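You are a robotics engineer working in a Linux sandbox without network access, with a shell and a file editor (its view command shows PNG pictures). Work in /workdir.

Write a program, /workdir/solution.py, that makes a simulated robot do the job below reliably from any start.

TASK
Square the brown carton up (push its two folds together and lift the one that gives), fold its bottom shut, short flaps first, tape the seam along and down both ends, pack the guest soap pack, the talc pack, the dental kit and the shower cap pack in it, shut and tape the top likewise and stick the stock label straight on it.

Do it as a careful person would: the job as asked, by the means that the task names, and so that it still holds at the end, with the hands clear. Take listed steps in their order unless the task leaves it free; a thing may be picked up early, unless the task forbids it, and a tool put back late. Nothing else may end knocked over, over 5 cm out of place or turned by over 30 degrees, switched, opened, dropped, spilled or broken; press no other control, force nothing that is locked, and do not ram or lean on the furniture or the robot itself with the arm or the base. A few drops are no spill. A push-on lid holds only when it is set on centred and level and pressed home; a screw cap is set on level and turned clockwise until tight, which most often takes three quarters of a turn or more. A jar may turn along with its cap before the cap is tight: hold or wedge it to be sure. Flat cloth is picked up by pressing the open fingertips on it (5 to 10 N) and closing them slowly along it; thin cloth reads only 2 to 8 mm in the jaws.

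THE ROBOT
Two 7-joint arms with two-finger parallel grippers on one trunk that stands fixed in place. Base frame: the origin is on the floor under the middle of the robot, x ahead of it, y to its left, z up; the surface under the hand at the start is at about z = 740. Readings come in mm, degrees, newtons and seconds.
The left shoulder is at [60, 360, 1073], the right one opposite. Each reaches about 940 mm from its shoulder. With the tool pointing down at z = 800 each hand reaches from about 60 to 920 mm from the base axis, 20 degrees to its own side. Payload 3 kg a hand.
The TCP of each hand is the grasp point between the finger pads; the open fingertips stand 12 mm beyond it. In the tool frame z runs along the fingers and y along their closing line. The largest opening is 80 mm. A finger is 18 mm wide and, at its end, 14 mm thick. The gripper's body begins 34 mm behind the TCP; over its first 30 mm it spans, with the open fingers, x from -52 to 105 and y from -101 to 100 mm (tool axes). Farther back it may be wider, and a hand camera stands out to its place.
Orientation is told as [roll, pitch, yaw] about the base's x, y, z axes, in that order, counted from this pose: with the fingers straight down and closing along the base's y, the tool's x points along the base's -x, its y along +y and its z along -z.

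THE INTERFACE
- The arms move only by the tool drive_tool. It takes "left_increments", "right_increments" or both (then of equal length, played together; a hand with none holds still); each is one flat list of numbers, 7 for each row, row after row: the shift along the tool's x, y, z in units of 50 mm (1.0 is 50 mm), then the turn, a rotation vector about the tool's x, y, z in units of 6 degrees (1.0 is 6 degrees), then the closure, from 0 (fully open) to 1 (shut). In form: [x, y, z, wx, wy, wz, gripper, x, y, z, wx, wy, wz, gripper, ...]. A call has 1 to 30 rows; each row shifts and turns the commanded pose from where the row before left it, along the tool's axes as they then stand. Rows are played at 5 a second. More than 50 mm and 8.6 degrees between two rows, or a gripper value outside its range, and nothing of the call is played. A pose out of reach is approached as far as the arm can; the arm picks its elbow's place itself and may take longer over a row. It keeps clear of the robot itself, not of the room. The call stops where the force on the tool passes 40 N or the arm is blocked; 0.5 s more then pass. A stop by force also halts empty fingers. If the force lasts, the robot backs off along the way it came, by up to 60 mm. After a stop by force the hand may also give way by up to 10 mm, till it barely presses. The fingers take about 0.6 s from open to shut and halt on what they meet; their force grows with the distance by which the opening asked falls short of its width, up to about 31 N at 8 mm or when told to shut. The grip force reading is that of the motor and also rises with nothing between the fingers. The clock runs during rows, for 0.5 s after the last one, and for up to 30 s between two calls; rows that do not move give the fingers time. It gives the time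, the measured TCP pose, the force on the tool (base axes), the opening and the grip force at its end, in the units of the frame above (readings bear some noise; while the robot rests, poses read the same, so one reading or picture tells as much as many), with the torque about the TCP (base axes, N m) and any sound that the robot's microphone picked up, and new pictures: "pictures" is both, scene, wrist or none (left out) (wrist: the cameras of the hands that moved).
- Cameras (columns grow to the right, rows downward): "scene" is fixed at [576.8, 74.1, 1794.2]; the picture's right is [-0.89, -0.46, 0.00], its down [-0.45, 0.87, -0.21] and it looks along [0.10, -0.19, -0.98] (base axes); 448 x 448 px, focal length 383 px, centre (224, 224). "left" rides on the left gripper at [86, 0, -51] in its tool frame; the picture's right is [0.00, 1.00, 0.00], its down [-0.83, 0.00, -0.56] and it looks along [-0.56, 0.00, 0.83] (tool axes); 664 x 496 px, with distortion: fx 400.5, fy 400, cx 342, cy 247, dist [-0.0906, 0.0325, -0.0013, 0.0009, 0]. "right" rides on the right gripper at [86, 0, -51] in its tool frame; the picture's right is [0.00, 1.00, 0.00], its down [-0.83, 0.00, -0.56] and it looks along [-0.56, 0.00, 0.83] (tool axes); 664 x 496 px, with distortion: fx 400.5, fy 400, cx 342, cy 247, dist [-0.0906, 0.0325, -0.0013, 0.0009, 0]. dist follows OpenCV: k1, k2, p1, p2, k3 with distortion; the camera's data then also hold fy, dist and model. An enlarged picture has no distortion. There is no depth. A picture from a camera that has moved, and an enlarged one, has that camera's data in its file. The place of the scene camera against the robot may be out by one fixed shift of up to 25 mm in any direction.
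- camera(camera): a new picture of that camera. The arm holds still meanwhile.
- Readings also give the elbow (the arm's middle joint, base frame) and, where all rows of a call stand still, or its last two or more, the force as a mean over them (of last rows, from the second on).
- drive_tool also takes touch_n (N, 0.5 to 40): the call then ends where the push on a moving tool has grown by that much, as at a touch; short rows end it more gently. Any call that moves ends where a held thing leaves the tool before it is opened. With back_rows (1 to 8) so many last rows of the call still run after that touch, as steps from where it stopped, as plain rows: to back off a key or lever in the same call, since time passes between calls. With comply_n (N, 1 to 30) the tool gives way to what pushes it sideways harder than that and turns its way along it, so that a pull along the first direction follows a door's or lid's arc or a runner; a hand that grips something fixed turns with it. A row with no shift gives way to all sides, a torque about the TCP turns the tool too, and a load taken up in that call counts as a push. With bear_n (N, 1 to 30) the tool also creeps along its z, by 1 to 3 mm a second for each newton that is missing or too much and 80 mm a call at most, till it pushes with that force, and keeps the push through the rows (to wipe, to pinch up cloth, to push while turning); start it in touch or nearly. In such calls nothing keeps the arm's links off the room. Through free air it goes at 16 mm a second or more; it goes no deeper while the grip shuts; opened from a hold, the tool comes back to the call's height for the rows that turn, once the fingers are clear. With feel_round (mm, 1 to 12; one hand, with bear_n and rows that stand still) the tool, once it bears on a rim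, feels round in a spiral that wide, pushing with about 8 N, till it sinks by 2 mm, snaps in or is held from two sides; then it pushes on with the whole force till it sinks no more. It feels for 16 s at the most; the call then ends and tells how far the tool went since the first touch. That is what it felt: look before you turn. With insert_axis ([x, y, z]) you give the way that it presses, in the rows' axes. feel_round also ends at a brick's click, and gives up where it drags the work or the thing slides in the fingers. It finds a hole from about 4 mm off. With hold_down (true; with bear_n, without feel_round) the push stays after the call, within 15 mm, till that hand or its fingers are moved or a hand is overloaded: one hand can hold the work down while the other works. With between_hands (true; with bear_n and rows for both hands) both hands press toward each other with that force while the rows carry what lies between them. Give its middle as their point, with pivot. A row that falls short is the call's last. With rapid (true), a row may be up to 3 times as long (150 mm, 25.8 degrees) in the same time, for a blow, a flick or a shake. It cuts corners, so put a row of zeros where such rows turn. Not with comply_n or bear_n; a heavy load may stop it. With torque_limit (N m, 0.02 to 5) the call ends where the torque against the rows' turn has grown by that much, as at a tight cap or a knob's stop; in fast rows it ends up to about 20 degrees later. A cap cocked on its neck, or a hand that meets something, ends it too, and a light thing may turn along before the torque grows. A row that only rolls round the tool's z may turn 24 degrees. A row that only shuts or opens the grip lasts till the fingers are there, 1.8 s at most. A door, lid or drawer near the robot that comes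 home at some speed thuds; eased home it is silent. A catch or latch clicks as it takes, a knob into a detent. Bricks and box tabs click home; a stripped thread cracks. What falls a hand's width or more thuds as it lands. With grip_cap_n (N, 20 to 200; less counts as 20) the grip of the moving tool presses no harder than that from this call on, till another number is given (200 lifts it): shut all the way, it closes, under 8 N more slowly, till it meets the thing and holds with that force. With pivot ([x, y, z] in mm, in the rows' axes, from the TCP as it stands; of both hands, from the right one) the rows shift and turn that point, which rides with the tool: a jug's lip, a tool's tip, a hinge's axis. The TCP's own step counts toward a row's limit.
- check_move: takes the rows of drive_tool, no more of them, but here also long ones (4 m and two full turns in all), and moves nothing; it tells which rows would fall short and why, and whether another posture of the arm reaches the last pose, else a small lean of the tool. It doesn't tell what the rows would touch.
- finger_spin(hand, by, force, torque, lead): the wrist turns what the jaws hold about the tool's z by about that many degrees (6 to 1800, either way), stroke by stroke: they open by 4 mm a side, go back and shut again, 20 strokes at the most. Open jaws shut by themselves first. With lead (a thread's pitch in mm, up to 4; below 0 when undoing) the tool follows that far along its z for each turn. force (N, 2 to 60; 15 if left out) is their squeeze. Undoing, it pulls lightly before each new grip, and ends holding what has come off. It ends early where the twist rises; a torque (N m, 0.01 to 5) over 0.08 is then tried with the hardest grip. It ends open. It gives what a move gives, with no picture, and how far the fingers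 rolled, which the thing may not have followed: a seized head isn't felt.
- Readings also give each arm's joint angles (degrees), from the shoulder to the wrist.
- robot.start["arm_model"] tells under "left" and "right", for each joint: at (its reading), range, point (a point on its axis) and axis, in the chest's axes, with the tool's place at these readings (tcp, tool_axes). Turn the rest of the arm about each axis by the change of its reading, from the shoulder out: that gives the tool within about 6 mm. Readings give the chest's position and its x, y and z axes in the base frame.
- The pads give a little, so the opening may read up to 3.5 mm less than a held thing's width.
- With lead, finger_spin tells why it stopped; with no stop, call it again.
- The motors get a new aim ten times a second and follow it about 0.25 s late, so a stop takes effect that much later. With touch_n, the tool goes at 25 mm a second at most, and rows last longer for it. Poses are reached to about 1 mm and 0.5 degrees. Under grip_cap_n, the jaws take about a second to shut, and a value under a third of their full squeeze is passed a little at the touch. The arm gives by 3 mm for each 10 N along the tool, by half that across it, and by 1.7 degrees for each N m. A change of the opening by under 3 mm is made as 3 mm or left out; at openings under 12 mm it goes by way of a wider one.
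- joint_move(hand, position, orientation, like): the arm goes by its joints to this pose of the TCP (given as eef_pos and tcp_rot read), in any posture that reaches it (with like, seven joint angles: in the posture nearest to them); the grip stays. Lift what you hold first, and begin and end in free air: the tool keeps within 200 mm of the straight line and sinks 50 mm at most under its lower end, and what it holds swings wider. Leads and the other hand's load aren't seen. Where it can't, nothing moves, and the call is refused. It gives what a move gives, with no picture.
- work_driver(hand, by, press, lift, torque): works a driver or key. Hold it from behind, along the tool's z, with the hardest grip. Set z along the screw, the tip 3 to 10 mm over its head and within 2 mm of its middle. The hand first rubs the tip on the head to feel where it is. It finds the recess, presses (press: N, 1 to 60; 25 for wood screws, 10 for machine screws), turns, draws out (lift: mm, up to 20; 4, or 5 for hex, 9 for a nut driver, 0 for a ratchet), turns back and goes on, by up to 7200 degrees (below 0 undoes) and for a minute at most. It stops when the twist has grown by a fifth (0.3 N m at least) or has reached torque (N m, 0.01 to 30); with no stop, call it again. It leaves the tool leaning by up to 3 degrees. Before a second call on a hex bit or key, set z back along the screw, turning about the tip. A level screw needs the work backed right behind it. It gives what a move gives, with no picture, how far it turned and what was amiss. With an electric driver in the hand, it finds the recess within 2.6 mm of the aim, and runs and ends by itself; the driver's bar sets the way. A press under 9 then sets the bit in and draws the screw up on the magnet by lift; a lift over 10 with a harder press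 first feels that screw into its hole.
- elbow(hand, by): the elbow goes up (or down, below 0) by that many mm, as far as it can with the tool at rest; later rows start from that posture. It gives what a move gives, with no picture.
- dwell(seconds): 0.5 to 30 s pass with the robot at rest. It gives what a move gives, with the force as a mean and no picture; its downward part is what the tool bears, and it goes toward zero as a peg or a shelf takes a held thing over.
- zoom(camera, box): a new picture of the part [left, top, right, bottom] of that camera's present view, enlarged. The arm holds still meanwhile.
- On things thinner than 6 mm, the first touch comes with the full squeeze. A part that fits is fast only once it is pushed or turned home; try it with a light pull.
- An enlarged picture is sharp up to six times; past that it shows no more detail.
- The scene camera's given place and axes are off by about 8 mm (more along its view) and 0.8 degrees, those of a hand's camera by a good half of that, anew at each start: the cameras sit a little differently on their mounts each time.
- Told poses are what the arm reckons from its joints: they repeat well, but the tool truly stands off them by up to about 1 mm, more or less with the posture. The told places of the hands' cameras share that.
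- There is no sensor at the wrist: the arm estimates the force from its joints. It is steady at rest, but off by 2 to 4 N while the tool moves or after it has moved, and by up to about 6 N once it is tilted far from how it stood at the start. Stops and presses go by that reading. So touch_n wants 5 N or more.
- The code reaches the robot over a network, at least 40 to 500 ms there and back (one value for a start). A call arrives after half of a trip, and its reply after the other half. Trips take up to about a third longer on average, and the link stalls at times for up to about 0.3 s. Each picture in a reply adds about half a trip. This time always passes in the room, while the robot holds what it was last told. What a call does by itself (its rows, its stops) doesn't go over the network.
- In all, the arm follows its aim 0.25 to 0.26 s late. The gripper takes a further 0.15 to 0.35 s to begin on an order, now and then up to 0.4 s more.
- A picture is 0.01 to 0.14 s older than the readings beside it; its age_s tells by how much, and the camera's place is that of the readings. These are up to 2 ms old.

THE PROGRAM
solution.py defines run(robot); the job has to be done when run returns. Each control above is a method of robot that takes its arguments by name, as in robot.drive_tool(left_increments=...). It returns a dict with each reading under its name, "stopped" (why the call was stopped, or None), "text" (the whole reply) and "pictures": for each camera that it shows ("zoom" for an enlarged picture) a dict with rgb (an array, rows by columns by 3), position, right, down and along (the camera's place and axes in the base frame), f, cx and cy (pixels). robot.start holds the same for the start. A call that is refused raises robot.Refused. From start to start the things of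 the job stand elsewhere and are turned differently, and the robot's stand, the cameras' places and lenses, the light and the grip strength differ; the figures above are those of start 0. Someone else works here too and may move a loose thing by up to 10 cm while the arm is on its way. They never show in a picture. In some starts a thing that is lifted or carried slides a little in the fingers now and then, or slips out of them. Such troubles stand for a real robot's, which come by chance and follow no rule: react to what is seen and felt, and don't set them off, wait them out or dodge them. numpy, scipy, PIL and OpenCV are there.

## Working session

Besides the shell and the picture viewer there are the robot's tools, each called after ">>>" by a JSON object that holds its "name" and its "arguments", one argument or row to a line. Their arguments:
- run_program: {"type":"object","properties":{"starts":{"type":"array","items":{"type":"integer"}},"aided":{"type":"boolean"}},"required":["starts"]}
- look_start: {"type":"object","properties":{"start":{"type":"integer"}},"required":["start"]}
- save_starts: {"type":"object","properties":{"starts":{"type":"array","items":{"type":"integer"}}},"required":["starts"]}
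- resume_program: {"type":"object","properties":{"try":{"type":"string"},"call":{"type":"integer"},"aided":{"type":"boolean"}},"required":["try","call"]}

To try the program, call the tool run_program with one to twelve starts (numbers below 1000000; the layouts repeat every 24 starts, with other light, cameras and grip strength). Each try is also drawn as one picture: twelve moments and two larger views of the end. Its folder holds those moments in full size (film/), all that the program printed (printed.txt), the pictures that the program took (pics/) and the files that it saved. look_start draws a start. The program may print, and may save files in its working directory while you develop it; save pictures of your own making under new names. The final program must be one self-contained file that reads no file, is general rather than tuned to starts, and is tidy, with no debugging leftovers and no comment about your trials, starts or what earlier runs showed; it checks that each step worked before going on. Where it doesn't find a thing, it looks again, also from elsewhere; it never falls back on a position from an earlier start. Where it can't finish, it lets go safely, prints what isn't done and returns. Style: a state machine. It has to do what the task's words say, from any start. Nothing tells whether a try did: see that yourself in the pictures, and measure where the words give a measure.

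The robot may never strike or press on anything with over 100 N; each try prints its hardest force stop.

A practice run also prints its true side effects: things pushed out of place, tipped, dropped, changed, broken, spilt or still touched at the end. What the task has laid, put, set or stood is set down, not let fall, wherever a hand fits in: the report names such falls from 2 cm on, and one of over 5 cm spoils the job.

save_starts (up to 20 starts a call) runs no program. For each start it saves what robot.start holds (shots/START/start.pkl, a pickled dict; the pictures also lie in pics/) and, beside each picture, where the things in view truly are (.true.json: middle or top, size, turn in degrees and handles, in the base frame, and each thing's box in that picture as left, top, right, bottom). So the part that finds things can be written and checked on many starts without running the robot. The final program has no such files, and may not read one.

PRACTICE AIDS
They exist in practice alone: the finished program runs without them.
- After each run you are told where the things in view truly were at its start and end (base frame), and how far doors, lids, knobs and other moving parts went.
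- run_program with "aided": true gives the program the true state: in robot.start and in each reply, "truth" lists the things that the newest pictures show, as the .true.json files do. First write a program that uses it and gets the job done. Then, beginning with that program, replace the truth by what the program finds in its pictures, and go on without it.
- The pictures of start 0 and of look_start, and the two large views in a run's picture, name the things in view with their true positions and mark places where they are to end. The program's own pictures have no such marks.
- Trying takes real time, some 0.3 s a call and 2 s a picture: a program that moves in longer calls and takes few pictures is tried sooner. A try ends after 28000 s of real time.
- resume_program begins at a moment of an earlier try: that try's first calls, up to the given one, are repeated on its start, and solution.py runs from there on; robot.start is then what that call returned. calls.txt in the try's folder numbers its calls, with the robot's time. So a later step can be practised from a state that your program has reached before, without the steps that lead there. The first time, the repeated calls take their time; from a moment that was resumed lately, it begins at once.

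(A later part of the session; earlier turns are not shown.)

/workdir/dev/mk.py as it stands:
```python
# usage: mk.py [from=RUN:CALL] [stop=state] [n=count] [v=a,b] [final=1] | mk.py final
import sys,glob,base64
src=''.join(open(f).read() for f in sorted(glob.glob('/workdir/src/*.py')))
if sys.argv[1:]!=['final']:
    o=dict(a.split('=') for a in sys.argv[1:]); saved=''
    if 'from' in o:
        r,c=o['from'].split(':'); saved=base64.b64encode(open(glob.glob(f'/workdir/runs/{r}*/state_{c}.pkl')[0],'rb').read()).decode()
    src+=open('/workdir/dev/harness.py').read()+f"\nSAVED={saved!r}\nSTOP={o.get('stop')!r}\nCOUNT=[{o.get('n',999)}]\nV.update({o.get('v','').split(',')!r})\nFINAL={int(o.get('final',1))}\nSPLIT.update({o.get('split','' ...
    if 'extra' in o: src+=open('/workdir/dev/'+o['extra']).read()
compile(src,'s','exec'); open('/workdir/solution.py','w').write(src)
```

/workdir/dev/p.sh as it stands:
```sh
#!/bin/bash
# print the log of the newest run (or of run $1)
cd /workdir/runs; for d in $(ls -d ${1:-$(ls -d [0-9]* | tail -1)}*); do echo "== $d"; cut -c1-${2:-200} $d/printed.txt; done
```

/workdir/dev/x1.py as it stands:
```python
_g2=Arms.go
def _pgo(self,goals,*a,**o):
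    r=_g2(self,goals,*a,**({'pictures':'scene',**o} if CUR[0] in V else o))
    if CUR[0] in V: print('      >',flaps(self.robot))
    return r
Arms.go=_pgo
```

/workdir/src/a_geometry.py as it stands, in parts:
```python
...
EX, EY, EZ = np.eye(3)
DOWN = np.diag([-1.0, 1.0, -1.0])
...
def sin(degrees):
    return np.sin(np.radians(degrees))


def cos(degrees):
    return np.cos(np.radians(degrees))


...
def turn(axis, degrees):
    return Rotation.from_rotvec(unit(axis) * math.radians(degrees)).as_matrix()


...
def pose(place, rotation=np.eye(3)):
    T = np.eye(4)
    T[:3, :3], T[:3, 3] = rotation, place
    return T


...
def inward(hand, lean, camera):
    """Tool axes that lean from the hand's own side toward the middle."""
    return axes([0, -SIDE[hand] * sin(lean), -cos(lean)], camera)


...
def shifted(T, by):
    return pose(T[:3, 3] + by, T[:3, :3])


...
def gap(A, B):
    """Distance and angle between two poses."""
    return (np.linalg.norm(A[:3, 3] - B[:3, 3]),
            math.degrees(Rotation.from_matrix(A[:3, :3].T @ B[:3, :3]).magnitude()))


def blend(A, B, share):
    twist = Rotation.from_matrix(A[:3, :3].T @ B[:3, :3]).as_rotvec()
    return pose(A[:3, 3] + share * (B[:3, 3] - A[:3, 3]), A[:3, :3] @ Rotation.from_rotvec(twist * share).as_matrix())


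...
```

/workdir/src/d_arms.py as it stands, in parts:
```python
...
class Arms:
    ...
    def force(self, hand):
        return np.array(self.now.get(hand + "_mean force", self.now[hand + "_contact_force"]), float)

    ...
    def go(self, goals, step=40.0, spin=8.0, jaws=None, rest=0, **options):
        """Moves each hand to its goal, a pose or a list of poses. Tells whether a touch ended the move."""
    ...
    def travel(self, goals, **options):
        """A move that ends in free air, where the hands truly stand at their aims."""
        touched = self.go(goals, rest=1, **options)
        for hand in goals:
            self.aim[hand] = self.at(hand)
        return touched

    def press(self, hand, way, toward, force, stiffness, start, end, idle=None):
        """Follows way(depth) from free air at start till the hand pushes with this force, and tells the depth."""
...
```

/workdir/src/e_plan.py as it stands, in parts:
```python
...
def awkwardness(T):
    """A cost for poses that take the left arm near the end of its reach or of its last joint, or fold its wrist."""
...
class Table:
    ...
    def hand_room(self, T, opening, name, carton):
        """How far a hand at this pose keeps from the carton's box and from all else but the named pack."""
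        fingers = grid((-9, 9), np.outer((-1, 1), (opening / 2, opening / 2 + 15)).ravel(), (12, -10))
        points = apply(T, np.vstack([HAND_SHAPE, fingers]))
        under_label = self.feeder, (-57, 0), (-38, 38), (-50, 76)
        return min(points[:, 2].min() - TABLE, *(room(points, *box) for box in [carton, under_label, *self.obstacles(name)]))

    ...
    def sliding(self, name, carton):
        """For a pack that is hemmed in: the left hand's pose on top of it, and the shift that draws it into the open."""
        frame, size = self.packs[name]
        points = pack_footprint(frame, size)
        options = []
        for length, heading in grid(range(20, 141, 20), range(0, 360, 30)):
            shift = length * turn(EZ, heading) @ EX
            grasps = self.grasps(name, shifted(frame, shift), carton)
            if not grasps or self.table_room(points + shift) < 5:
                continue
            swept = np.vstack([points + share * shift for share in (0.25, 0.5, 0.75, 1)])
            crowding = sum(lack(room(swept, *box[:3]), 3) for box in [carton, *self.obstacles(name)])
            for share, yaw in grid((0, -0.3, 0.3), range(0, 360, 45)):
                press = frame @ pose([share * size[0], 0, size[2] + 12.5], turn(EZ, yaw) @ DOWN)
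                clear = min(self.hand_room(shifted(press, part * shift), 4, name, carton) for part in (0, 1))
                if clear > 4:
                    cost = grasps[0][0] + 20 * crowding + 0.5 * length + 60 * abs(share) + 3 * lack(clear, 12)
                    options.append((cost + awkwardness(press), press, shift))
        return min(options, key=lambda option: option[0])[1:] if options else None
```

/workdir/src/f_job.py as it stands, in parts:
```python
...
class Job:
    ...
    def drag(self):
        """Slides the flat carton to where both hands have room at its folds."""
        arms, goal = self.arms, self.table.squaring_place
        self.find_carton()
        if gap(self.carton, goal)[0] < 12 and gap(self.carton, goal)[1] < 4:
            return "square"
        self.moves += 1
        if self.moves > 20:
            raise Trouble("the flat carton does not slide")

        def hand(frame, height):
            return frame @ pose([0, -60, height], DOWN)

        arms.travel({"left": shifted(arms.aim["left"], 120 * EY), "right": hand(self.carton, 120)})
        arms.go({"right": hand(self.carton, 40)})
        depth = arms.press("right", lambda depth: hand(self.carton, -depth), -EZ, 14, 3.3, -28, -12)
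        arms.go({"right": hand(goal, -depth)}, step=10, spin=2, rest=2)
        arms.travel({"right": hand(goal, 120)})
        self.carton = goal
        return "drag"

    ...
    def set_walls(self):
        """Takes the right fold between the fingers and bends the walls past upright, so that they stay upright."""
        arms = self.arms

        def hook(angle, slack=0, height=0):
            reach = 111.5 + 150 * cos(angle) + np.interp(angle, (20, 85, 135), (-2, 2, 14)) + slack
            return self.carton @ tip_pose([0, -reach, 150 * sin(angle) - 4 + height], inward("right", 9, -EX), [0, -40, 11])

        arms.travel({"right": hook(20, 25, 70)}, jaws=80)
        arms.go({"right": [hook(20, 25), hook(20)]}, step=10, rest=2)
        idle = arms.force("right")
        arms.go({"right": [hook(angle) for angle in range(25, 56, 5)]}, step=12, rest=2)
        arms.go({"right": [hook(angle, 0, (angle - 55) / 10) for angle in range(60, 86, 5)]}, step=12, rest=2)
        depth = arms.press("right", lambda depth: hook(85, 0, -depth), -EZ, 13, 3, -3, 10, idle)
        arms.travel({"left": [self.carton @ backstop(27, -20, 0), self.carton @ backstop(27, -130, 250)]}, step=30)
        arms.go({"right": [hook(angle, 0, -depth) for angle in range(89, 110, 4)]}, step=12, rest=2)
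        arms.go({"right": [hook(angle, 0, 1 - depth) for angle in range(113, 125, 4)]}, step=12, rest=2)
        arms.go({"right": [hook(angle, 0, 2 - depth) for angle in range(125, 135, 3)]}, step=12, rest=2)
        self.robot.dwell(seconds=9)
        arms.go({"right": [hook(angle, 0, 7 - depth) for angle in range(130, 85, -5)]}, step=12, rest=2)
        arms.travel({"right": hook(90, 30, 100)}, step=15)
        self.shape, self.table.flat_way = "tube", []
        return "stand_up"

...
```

View /workdir/runs/066_start16/film/03_74s.png

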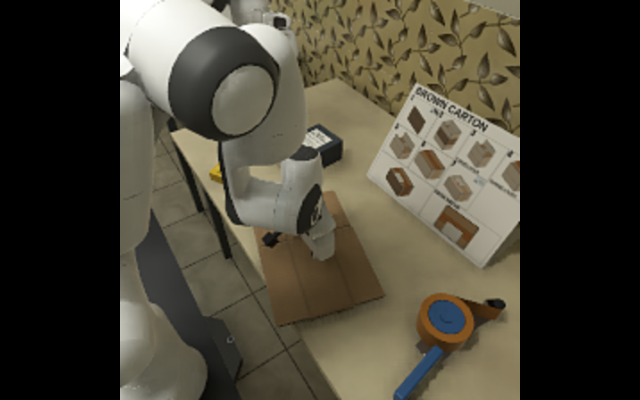

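```bash
cd /workdir; sed -n 26,40p runs/066_start16/calls.txt | cut -c1-250; cat dev/p.sh >/dev/null; ls runs/066_start16/pics | head -20
```

```text
26 55.6 s drive_tool
27 58.7 s drive_tool
28 58.9 s camera
29 59.2 s camera
30 62.7 s drive_tool
31 64.0 s drive_tool
32 65.7 s drive_tool
33 67.2 s drive_tool
34 68.7 s drive_tool
35 70.0 s drive_tool
36 71.3 s drive_tool
37 74.2 s drive_tool
38 75.7 s drive_tool
39 79.0 s drive_tool
40 79.2 s camera
000_left.json
000_left.png
000_right.json
000_right.png
000_scene.json
000_scene.png
002_left.json
002_left.png
003_right.json
003_right.png
006_left.json
006_left.png
007_right.json
007_right.png
010_left.json
010_left.png
023_left.json
023_left.png
036_left.json
036_left.png
```

```bash
cd /workdir; sed -i "s#glob.glob(f'/workdir/runs/{r}\*/state_{c}.pkl')#sorted(glob.glob(f'/workdir/runs/{r}*/state_{c}.pkl'))#" dev/mk.py; python3 dev/mk.py from=066_start16:26 n=2 v=drag
```

```text
(no output)
```

>>> {"name": "resume_program", "arguments": {
  "try": "066_start16",
  "call": 26,
  "aided": true
}}

```text
start 16: the program ran to its end; ended at 96 s after 23 calls; force stops 0; side effects: none; picture: runs/067_start16/film.png
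truly, at the start (base frame, mm): brown carton middle [479.0, -172.0, 742.0], turned -107.0 degrees; guest soap pack middle [416.0, 75.0, 756.0], turned 44.0 degrees; brown carton inside top [437.0, -159.0, 818.0], turned -107.0 degrees; talc pack middle [543.0, 147.0, 757.0], turned -74.0 degrees; dental kit middle [680.0, -105.0, 754.0], turned -58.0 degrees; shower cap pack middle [638.0, 232.0, 754.0], turned 30.0 degrees; stock label middle [648.0, 53.0, 815.0], turned -84.0 degrees; brown carton back top flap middle [520.0, -342.0, 751.0], turned to 0.0 degrees (shut 90.0, open 0.0); brown carton back wall middle [435.0, -315.0, 751.0], turned to 178.0 degrees (shut 90.0, open 0.0); brown carton right top flap middle [506.0, -374.0, 744.0], turned to -0.0 degrees (shut 90.0, open 0.0); brown carton right wall middle [425.0, -349.0, 744.0], turned to 2.0 degrees (shut 90.0, open 0.0); brown carton front top flap middle [564.0, -198.0, 742.0], turned to 0.0 degrees (shut 90.0, open 0.0); label feeder middle [674.0, 55.0, 777.0], turned -84.0 degrees; brown carton left top flap middle [571.0, -164.0, 748.0], turned to 0.0 degrees (shut 90.0, open 0.0); brown carton back bottom flap middle [350.0, -289.0, 751.0], turned to 0.0 degrees (shut 90.0, open 0.0); brown carton left wall middle [490.0, -139.0, 748.0], turned to 2.0 degrees (shut 90.0, open 0.0)
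truly, at the end (base frame, mm): brown carton middle [477.0, -173.0, 742.0], turned -106.0 degrees; guest soap pack middle [396.0, 139.0, 756.0], turned 30.0 degrees; brown carton inside top [434.0, -161.0, 818.0], turned -106.0 degrees; dental kit middle [536.0, 279.0, 754.0], turned 30.0 degrees; shower cap pack middle [638.0, 232.0, 754.0], turned 30.0 degrees; stock label middle [648.0, 53.0, 815.0], turned -84.0 degrees; brown carton back wall middle [436.0, -317.0, 751.0], turned to 178.0 degrees (shut 90.0, open 0.0); brown carton left wall middle [486.0, -139.0, 748.0], turned to 2.0 degrees (shut 90.0, open 0.0); brown carton front bottom flap middle [391.0, -149.0, 742.0], turned to 0.1 degrees (shut 90.0, open 0.0); brown carton back bottom flap middle [350.0, -293.0, 751.0], turned to 0.0 degrees (shut 90.0, open 0.0); brown carton front top flap middle [562.0, -197.0, 742.0], turned to 0.0 degrees (shut 90.0, open 0.0); brown carton left bottom flap middle [404.0, -116.0, 748.0], turned to 0.0 degrees (shut 90.0, open 0.0); brown carton right wall middle [426.0, -351.0, 744.0], turned to 2.0 degrees (shut 90.0, open 0.0); brown carton back top flap middle [521.0, -342.0, 751.0], turned to 0.0 degrees (shut 90.0, open 0.0); brown carton left top flap middle [568.0, -162.0, 748.0], turned to 0.0 degrees (shut 90.0, open 0.0); brown carton right bottom flap middle [345.0, -328.0, 744.0], turned to -0.0 degrees (shut 90.0, open 0.0)
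truly, parts that move: brown carton back top flap turns from 90 (shut) to 0 (open) degrees: 0 at the start, 0 to 0 on the way, 0 at the end; brown carton back wall turns from 90 (shut) to 0 (open) degrees: 178 at the start, 178 to 178 on the way, 178 at the end; brown carton right top flap turns from 90 (shut) to 0 (open) degrees: -0 at the start, -0 to -0 on the way, -0 at the end; brown carton right wall turns from 90 (shut) to 0 (open) degrees: 2 at the start, 2 to 2 on the way, 2 at the end; brown carton front top flap turns from 90 (shut) to 0 (open) degrees: 0 at the start, 0 to 0 on the way, 0 at the end; brown carton left top flap turns from 90 (shut) to 0 (open) degrees: 0 at the start, 0 to 0 on the way, 0 at the end; brown carton back bottom flap turns from 90 (shut) to 0 (open) degrees: 0 at the start, 0 to 0 on the way, 0 at the end; brown carton left wall turns from 90 (shut) to 0 (open) degrees: 2 at the start, 2 to 2 on the way, 2 at the end
[drag 26]
    #27 L p=[ 519.  -47. 1055.] e=[ 0.8 -1.4 -0.8] F=[ 1.   0.3 -0.1] o=79.4 R p=[ 393. -438. 1057.] e=[-0.2  0.2  0.6] F=[0.3 0.7 0.2] o=80.2    C [ 478. -171.] -17 s=0.57 e=[-1.3  0.7] -0.2 W=2 B[0 -0 . 0] T[0 -0 . .] t0

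    #30 L p=[ 519.   74. 1055.] e=[ 0.2  1.  -0.4] F=[ 0.6 -1.1 -0.1] o=79.4 R p=[ 459. -227.  860.] e=[-0.6  1.2  0.1] F=[ 0.5 -1.2 -0.2] o=80.2  
    #31 R p=[ 460. -229.  780.] e=[ 0.5 -0.1  0. ] F=[0.4 0.8 1.5] o=80.2  
    #32 R p=[ 461. -230.  768.] e=[ 1.1 -1.1  0.2] F=[ 1.6  0.2 -0.4] o=80.2  
    #33 R p=[ 461. -229.  764.] e=[ 0.6 -0.2  0.6] F=[1.  1.  1.3] o=79.8  
    #34 R p=[ 461. -229.  764.] e=[ 0.7 -0.2  4.1] F=[-1.1  0.2 10.2] o=80.2  
    #35 R p=[ 461. -229.  764.] e=[ 0.7 -0.2  5. ] F=[-2.1 -0.1 13.4] o=80.2  
    #36 R p=[ 454. -230.  764.] e=[2.  0.4 5.2] F=[ 0.4  2.9 12.7] o=79.8  
    #37 R p=[ 452. -231.  860.] e=[-0.2 -0.7  0.4] F=[ 0.1 -0.1 -0.4] o=80.2  [drag 37]
    #38 L p=[ 452.  -40. 1057.] e=[-0.5 -1.   0.7] F=[-0.4  0.8 -0.6] o=79.4 R p=[ 452. -451. 1056.] e=[0.1 0.  0.5] F=[-0.5  0.4 -0.8] o=80.2    C [ 477. -172.] -16 s=0.57 e=[-1.   1.2] -0.2 W=2 B[0 . 0 .] T[0 -0 . 0] t0

    #41 L p=[ 452.   81. 1056.] e=[ 0.9  0.6 -0.8] F=[-0.3 -1.   0.5] o=79.4 R p=[ 460. -228.  860.] e=[-0.8  1.1  0.2] F=[1.3 0.1 0.3] o=80.2  
    #42 R p=[ 460. -230.  780.] e=[ 0.2 -0.1  0.3] F=[0.5 0.3 0.8] o=80.2  
    #43 R p=[ 461. -230.  768.] e=[ 0.6 -0.5  0.3] F=[ 1.   1.5 -0.3] o=80.2  
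    #44 R p=[ 461. -230.  764.] e=[ 0.7 -0.7  0.7] F=[-0.2  1.2  3.6] o=80.2  
    #45 R p=[ 461. -230.  764.] e=[ 0.7 -0.7  3.5] F=[-2.3  0.9 11.7] o=80.2  
    #46 R p=[ 461. -230.  764.] e=[ 0.8 -0.7  4.4] F=[-3.   0.5 14.8] o=80.2  
    #47 R p=[ 454. -229.  764.] e=[2.2 0.9 4.6] F=[ 2.4  3.  14.3] o=79.8  
    #48 R p=[ 452. -230.  860.] e=[-0.1 -0.2 -0.4] F=[ 0.1  0.8 -0.3] o=80.2  STOP at drag 48
END 48 95.5
W=2 B[0 . 0 0] T[0 . 0 0] t0
```

```bash
cd /workdir; python3 - <<'E'
import re
p='src/f_job.py'; s=open(p).read()
a=s.index("        def hand(frame, height):\n            return frame @ pose([0, -60, height], DOWN)")
b=s.index("        self.carton = goal\n        return \"drag\"")
s=s[:a]+'''        def hand(frame, height, x=0, y=0):
            return frame @ pose([x, y - 60, height], inward("right", 0, -EY))

        arms.travel({"left": shifted(arms.aim["left"], 120 * EY), "right": hand(self.carton, 120)})
        arms.go({"right": hand(self.carton, 40)})
        depth = arms.press("right", lambda depth: hand(self.carton, -depth), -EZ, 14, 3.3, -28, -12)
        count = 4 + math.ceil(max(gap(self.carton, goal)[0] / 8, gap(self.carton, goal)[1] / 0.8))
        radii = [3 * min(3, k, count - k) for k in range(count + 1)]
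        arms.go({"right": [hand(blend(self.carton, goal, k / count), -depth, radius * cos(60 * k), radius * sin(60 * k))
                           for k, radius in enumerate(radii)]}, rest=2)
        arms.travel({"right": hand(goal, 120)})
'''+s[b:]
s=s.replace('''"""Slides the flat carton to where both hands have room at its folds."""''','''"""Slides the flat carton to where both hands have room at its folds, in small circles so that it turns easily."""''')
open(p,'w').write(s)
E
python3 dev/mk.py from=066_start16:26 stop=square v=drag
```

```text
(no output)
```

>>> {"name": "resume_program", "arguments": {
  "try": "066_start16",
  "call": 26,
  "aided": true
}}

```text
start 16: the program ran to its end; ended at 81 s after 15 calls; force stops 0; side effects: none; picture: runs/068_start16/film.png
truly, at the start (base frame, mm): brown carton middle [479.0, -172.0, 742.0], turned -107.0 degrees; guest soap pack middle [416.0, 75.0, 756.0], turned 44.0 degrees; brown carton inside top [437.0, -159.0, 818.0], turned -107.0 degrees; talc pack middle [543.0, 147.0, 757.0], turned -74.0 degrees; dental kit middle [680.0, -105.0, 754.0], turned -58.0 degrees; shower cap pack middle [638.0, 232.0, 754.0], turned 30.0 degrees; stock label middle [648.0, 53.0, 815.0], turned -84.0 degrees; brown carton back top flap middle [520.0, -342.0, 751.0], turned to 0.0 degrees (shut 90.0, open 0.0); brown carton back wall middle [435.0, -315.0, 751.0], turned to 178.0 degrees (shut 90.0, open 0.0); brown carton right top flap middle [506.0, -374.0, 744.0], turned to -0.0 degrees (shut 90.0, open 0.0); brown carton right wall middle [425.0, -349.0, 744.0], turned to 2.0 degrees (shut 90.0, open 0.0); brown carton front top flap middle [564.0, -198.0, 742.0], turned to 0.0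 degrees (shut 90.0, open 0.0); label feeder middle [674.0, 55.0, 777.0], turned -84.0 degrees; brown carton left top flap middle [571.0, -164.0, 748.0], turned to 0.0 degrees (shut 90.0, open 0.0); brown carton back bottom flap middle [350.0, -289.0, 751.0], turned to 0.0 degrees (shut 90.0, open 0.0); brown carton left wall middle [490.0, -139.0, 748.0], turned to 2.0 degrees (shut 90.0, open 0.0)
truly, at the end (base frame, mm): brown carton middle [457.0, -170.0, 742.0], turned -91.0 degrees; guest soap pack middle [396.0, 139.0, 756.0], turned 30.0 degrees; brown carton inside top [412.0, -169.0, 818.0], turned -91.0 degrees; talc pack middle [543.0, 147.0, 757.0], turned -74.0 degrees; dental kit middle [536.0, 279.0, 754.0], turned 30.0 degrees; shower cap pack middle [638.0, 232.0, 754.0], turned 30.0 degrees; stock label middle [648.0, 53.0, 815.0], turned -84.0 degrees; brown carton left wall middle [458.0, -135.0, 748.0], turned to 2.0 degrees (shut 90.0, open 0.0); brown carton right wall middle [454.0, -355.0, 744.0], turned to 2.0 degrees (shut 90.0, open 0.0); brown carton left bottom flap middle [373.0, -133.0, 748.0], turned to 0.0 degrees (shut 90.0, open 0.0); brown carton back wall middle [455.0, -320.0, 751.0], turned to 178.0 degrees (shut 90.0, open 0.0); brown carton left top flap middle [542.0, -136.0, 748.0], turned to 0.0 degrees (shut 90.0, open 0.0); brown carton right top flap middle [539.0, -356.0, 744.0], turned to -0.0 degrees (shut 90.0, open 0.0); brown carton right bottom flap middle [369.0, -353.0, 744.0], turned to 0.0 degrees (shut 90.0, open 0.0); blue tape gun middle [545.0, -591.0, 769.0], turned 10.0 degrees; brown carton back top flap middle [543.0, -321.0, 751.0], turned to 0.0 degrees (shut 90.0, open 0.0)
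truly, parts that move: brown carton back top flap turns from 90 (shut) to 0 (open) degrees: 0 at the start, 0 to 0 on the way, 0 at the end; brown carton back wall turns from 90 (shut) to 0 (open) degrees: 178 at the start, 178 to 178 on the way, 178 at the end; brown carton right top flap turns from 90 (shut) to 0 (open) degrees: -0 at the start, -0 to -0 on the way, -0 at the end; brown carton right wall turns from 90 (shut) to 0 (open) degrees: 2 at the start, 2 to 2 on the way, 2 at the end; brown carton front top flap turns from 90 (shut) to 0 (open) degrees: 0 at the start, 0 to 0 on the way, 0 at the end; brown carton left top flap turns from 90 (shut) to 0 (open) degrees: 0 at the start, 0 to 0 on the way, 0 at the end; brown carton back bottom flap turns from 90 (shut) to 0 (open) degrees: 0 at the start, 0 to 0 on the way, 0 at the end; brown carton left wall turns from 90 (shut) to 0 (open) degrees: 2 at the start, 2 to 2 on the way, 2 at the end
[drag 26]
    #27 L p=[ 519.  -47. 1055.] e=[ 1.  -1.1 -0.8] F=[ 1.1  0.4 -0.1] o=79.4 R p=[ 393. -439. 1057.] e=[-0.6 -0.1  0.6] F=[0.5 0.9 0.2] o=80.2    C [ 478. -171.] -17 s=0.57 e=[-1.3  0.7] -0.2 W=2 B[0 -0 . 0] T[0 -0 . .] t0

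    #30 L p=[ 519.   73. 1055.] e=[ 0.   0.4 -0.1] F=[ 0.2 -1.2 -0.4] o=79.4 R p=[ 461. -228.  859.] e=[ 0.9  0.8 -0.6] F=[-0.3 -0.7 -0.9] o=80.2  
    #31 R p=[ 460. -229.  781.] e=[ 0.4 -0.5  0.9] F=[-0.1  0.9  0.5] o=80.2  
    #32 R p=[ 461. -229.  768.] e=[ 0.6 -0.7  0.2] F=[0.6 0.6 1.3] o=80.2  
    #33 R p=[ 460. -229.  765.] e=[ 0.4 -0.6  0.9] F=[0.3 0.1 0.7] o=80.2  
    #34 R p=[ 460. -229.  764.] e=[ 0.5 -0.5  5.2] F=[-2.9 -1.8 13.5] o=80.2  
    #35 R p=[ 461. -229.  764.] e=[ 0.6 -0.5  6.1] F=[-3.7 -2.  16.4] o=80.2  
    #36 R p=[ 456. -229.  765.] e=[3.5 1.  6.5] F=[ 5.5 -0.1 14.5] o=79.8  
    #37 R p=[ 452. -230.  861.] e=[-0.5 -0.4  0.6] F=[0.7 0.6 0. ] o=80.2  [drag 37]
    #38 L p=[ 452.  -39. 1056.] e=[ 0.4 -0.4  0.2] F=[ 0.1 -0.7  1.5] o=79.4 R p=[ 452. -451. 1056.] e=[ 0.5 -0.3  0.3] F=[ 1.   0.9 -0.1] o=80.2    C [ 455. -169.] -1 s=0.60 e=[-2.   0.8] 0.2 W=2 B[0 0 . .] T[0 -0 . 0] t0
STOP at square 40
END 40 79.5
W=2 B[0 0 . .] T[0 -0 . 0] t0
```

```bash
cd /workdir; python3 dev/mk.py from=066_start0:40 stop=stand_up v=square,set_walls extra=x1.py
```

```text
(no output)
```

>>> {"name": "resume_program", "arguments": {
  "try": "066_start0",
  "call": 40,
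  "aided": true
}}

```text
start 0: the program ran to its end; ended at 134 s after 23 calls; force stops 0; side effects: none; picture: runs/069_start0/film.png
truly, at the start (base frame, mm): brown carton middle [736.0, -215.0, 742.0], turned -87.0 degrees; guest soap pack middle [600.0, 36.0, 756.0], turned -112.0 degrees; brown carton inside top [692.0, -217.0, 818.0], turned -87.0 degrees; talc pack middle [702.0, 232.0, 757.0], turned 49.0 degrees; dental kit middle [717.0, -20.0, 754.0], turned -122.0 degrees; shower cap pack middle [586.0, 151.0, 754.0], turned 29.0 degrees; stock label middle [843.0, 124.0, 815.0], turned -56.0 degrees; brown carton left bottom flap middle [649.0, -185.0, 748.0], turned to 0.0 degrees (shut 90.0, open 0.0); brown carton front bottom flap middle [647.0, -220.0, 742.0], turned to 0.0 degrees (shut 90.0, open 0.0); brown carton back bottom flap middle [656.0, -370.0, 751.0], turned to 0.0 degrees (shut 90.0, open 0.0); brown carton left wall middle [734.0, -180.0, 748.0], turned to 2.0 degrees (shut 90.0, open 0.0); brown carton right bottom flap middle [662.0, -404.0, 744.0], turned to -0.0 degrees (shut 90.0, open 0.0); brown carton back wall middle [745.0, -364.0, 751.0], turned to 178.0 degrees (shut 90.0, open 0.0); label feeder middle [865.0, 139.0, 777.0], turned -56.0 degrees; brown carton left top flap middle [819.0, -175.0, 748.0], turned to 0.0 degrees (shut 90.0, open 0.0); brown carton front top flap middle [825.0, -209.0, 742.0], turned to 0.0 degrees (shut 90.0, open 0.0)
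truly, at the end (base frame, mm): brown carton middle [657.0, -187.0, 742.0], turned -89.0 degrees; guest soap pack middle [594.0, 281.0, 756.0], turned -150.0 degrees; talc pack middle [702.0, 232.0, 757.0], turned 49.0 degrees; dental kit middle [794.0, 340.0, 754.0], turned 180.0 degrees; shower cap pack middle [586.0, 151.0, 754.0], turned 29.0 degrees; stock label middle [843.0, 124.0, 815.0], turned -56.0 degrees; brown carton back wall middle [657.0, -182.0, 895.0], turned to 87.8 degrees (shut 90.0, open 0.0); brown carton back top flap middle [746.0, -181.0, 895.0], turned to 0.0 degrees (shut 90.0, open 0.0); brown carton back bottom flap middle [569.0, -182.0, 895.0], turned to 0.0 degrees (shut 90.0, open 0.0); brown carton right wall middle [659.0, -296.0, 819.0], turned to 92.2 degrees (shut 90.0, open 0.0); brown carton right top flap middle [744.0, -295.0, 819.0], turned to -0.0 degrees (shut 90.0, open 0.0); brown carton right bottom flap middle [574.0, -297.0, 819.0], turned to -0.0 degrees (shut 90.0, open 0.0); brown carton left wall middle [656.0, -73.0, 819.0], turned to 92.2 degrees (shut 90.0, open 0.0); brown carton left top flap middle [741.0, -72.0, 819.0], turned to 0.0 degrees (shut 90.0, open 0.0); brown carton left bottom flap middle [571.0, -73.0, 819.0], turned to 0.0 degrees (shut 90.0, open 0.0); brown carton front top flap middle [746.0, -187.0, 742.0], turned to 0.1 degrees (shut 90.0, open 0.0)
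truly, parts that move: brown carton left bottom flap turns from 90 (shut) to 0 (open) degrees: 0 at the start, 0 to 0 on the way, 0 at the end; brown carton front bottom flap turns from 90 (shut) to 0 (open) degrees: 0 at the start, 0 to 0.1 on the way, 0.1 at the end; brown carton back bottom flap turns from 90 (shut) to 0 (open) degrees: 0 at the start, 0 to 0 on the way, 0 at the end; brown carton left wall turns from 90 (shut) to 0 (open) degrees: 2 at the start, 2 to 135 on the way, 92.2 at the end; brown carton right bottom flap turns from 90 (shut) to 0 (open) degrees: -0 at the start, -0 to -0 on the way, -0 at the end; brown carton back wall turns from 90 (shut) to 0 (open) degrees: 178 at the start, 45 to 178 on the way, 87.8 at the end; brown carton left top flap turns from 90 (shut) to 0 (open) degrees: 0 at the start, 0 to 0 on the way, 0 at the end; brown carton front top flap turns from 90 (shut) to 0 (open) degrees: 0 at the start, 0 to 0.1 on the way, 0.1 at the end
o=44.1        > W=2 B[0 -0 . 0] T[0 -0 . 0] t0

    #44 L p=[663. -52. 755.] e=[ 2.3 10.2  0.8] F=[-0.8 20.7  5.1] o=44.1 R p=[ 660. -438.  755.] e=[ -1.  -12.3  -0.1] F=[  0.8 -22.4  -0.2] o=44.1        > W=2 B[0 -0 . .] T[0 -0 0 0] t0

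    #45 L p=[661. -50. 754.] e=[ 0.3  2.4 -1.4] F=[ 0.7  4.7 -1.9] o=44.1 R p=[ 661. -424.  818.] e=[ 0.  -2.9 -0.5] F=[ 1.6 -5.3 -1.1] o=44.1        > W=25.4 B[0 -0 . 0] T[0 -0 . 0] t0

    #46 L p=[660. -48. 757.] e=[ 0.1 -0.5  0.4] F=[ 0.6 -0.2 -0.9] o=43.7 R p=[ 662. -345.  894.] e=[ 0.3 -0.2 -0.4] F=[ 1.  -1.8 -0.7] o=44.1        > W=71.9 B[0 -0 . 0] T[0 -0 . 0] t2

    #47 R p=[ 661. -430.  791.] e=[-0.3 -3.5 -0. ] F=[ 1.9 -5.3 -0.7] o=44.1        > W=16.9 B[0 -0 . 0] T[0 -0 . 0] t2

    #48 R p=[ 662. -450.  881.] e=[ 0.2 -0.  -0.2] F=[ 0.6 -0.6  0.1] o=44.1        > W=17.2 B[0 -0 0 .] T[0 -0 0 .] t0
[set_walls 48]
    #49 R p=[ 661. -407.  874.] e=[-0.2  0.  -0.2] F=[ 0.9 -0.5 -0.8] o=80.2        > W=17.2 B[0 -0 . .] T[0 -0 0 0] t0

    #50 R p=[ 661. -381.  806.] e=[-0.4  0.7  1.2] F=[ 2.8 -0.2 -0.6] o=80.2        > W=17.1 B[0 -0 . 0] T[0 -0 . 0] t0

    #51 R p=[ 661. -331.  878.] e=[-0.2 -2.1  1.9] F=[-1.2 -6.   1.2] o=80.2        > W=50.9 B[0 -0 . 0] T[0 -0 . 0] t0

    #52 R p=[ 662. -262.  910.] e=[ 0.5 -3.9  4.5] F=[ 1.9 -9.7  5.3] o=80.2        > W=81.9 B[0 -0 . 0] T[0 -0 . 0] t0

    #53 R p=[ 662. -262.  910.] e=[ 0.5 -3.9  4.6] F=[ 1.8 -9.5  5.3] o=80.2        > W=82 B[0 -0 . 0] T[0 -0 . 0] t0

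    #54 R p=[ 662. -262.  910.] e=[ 0.6 -3.6  6.7] F=[  0.2 -10.1   9.3] o=80.2        > W=82 B[0 -0 . 0] T[0 -0 . 0] t0

    #55 R p=[ 662. -262.  910.] e=[ 0.7 -3.6  7.5] F=[ -1.  -10.2  12. ] o=80.2        > W=82 B[0 -0 . 0] T[0 -0 . 0] t0

    #56 L p=[ 661.   83. 1007.] e=[ 0.5 -0.   0.5] F=[-0.7 -1.8  0.5] o=43.7        > W=83 B[. -0 0 0] T[. -0 0 0] t0

    #57 R p=[ 662. -199.  906.] e=[ 1.1  3.3 11.4] F=[-0.8  3.5 19.1] o=78.7        > W=106.4 B[. -0 0 0] T[. -0 0 0] t0

    #58 R p=[ 660. -175.  885.] e=[-0.3  1.   2.7] F=[1.9 1.6 3.4] o=79.8        > W=126.3 B[. -0 0 0] T[. -0 0 0] t0

    #59 R p=[ 661. -155.  870.] e=[ 0.5 -2.4  6.9] F=[ 0.9 -4.2 11.2] o=80.2        > W=135 B[. -0 0 0] T[. -0 0 0] t0

    #61 R p=[ 661. -247.  912.] e=[-0.2 -0.7  2.3] F=[2.9 0.2 2.8] o=79.8        > W=94.8 B[. -0 0 0] T[. -0 0 0] t0

    #62 R p=[ 661. -276. 1004.] e=[ 0.1 -0.3  0.7] F=[ 1.3 -1.6 -1.8] o=80.2        > W=92.2 B[0 -0 . 0] T[0 -0 . 0] t0
STOP at stand_up 62
END 62 134.0
W=92.2 B[0 -0 . 0] T[0 -0 . 0] t0
```

```bash
cd /workdir; python3 - <<'E'
p='src/e_plan.py'; s=open(p).read()
s=s.replace('''                press = frame @ pose([share * size[0], 0, size[2] + 12.5], turn(EZ, yaw) @ DOWN)
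                clear = min(self.hand_room(shifted(press, part * shift), 4, name, carton) for part in (0, 1))
''','''                press = pose([share * size[0], 0, size[2] + 12.5], turn(EZ, yaw) @ DOWN)
                clear = min(self.hand_room(shifted(frame @ press, part * shift), 4, name, carton) for part in (0, 1))
''').replace("options.append((cost + awkwardness(press), press, shift))","options.append((cost + awkwardness(frame @ press), press, shift))")
s=s.replace("the left hand's pose on top of it, and the shift that draws it into the open.","the left hand's pose in its frame, and the shift that draws it into the open.")
open(p,'w').write(s)
p='src/f_job.py'; s=open(p).read()
s=s.replace("np.interp(angle, (20, 85, 135), (-2, 2, 14))","np.interp(angle, (12, 25, 85, 135), (-5, -2, 2, 14))")
s=s.replace('''        arms.travel({"right": hook(20, 25, 70)}, jaws=80)
        arms.go({"right": [hook(20, 25), hook(20)]}, step=10, rest=2)
        idle = arms.force("right")
        arms.go({"right": [hook(angle) for angle in range(25, 56, 5)]}, step=12, rest=2)
''','''        arms.travel({"right": hook(12, 25, 90)}, jaws=80)
        idle = arms.force("right")
        arms.go({"right": [hook(12, 25), hook(12)]}, step=10, rest=2)
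        arms.go({"right": [hook(angle) for angle in (14, 17, *range(20, 56, 5))]}, step=12, rest=2)
''')
open(p,'w').write(s)
E
python3 dev/mk.py
```

```text
(no output)
```

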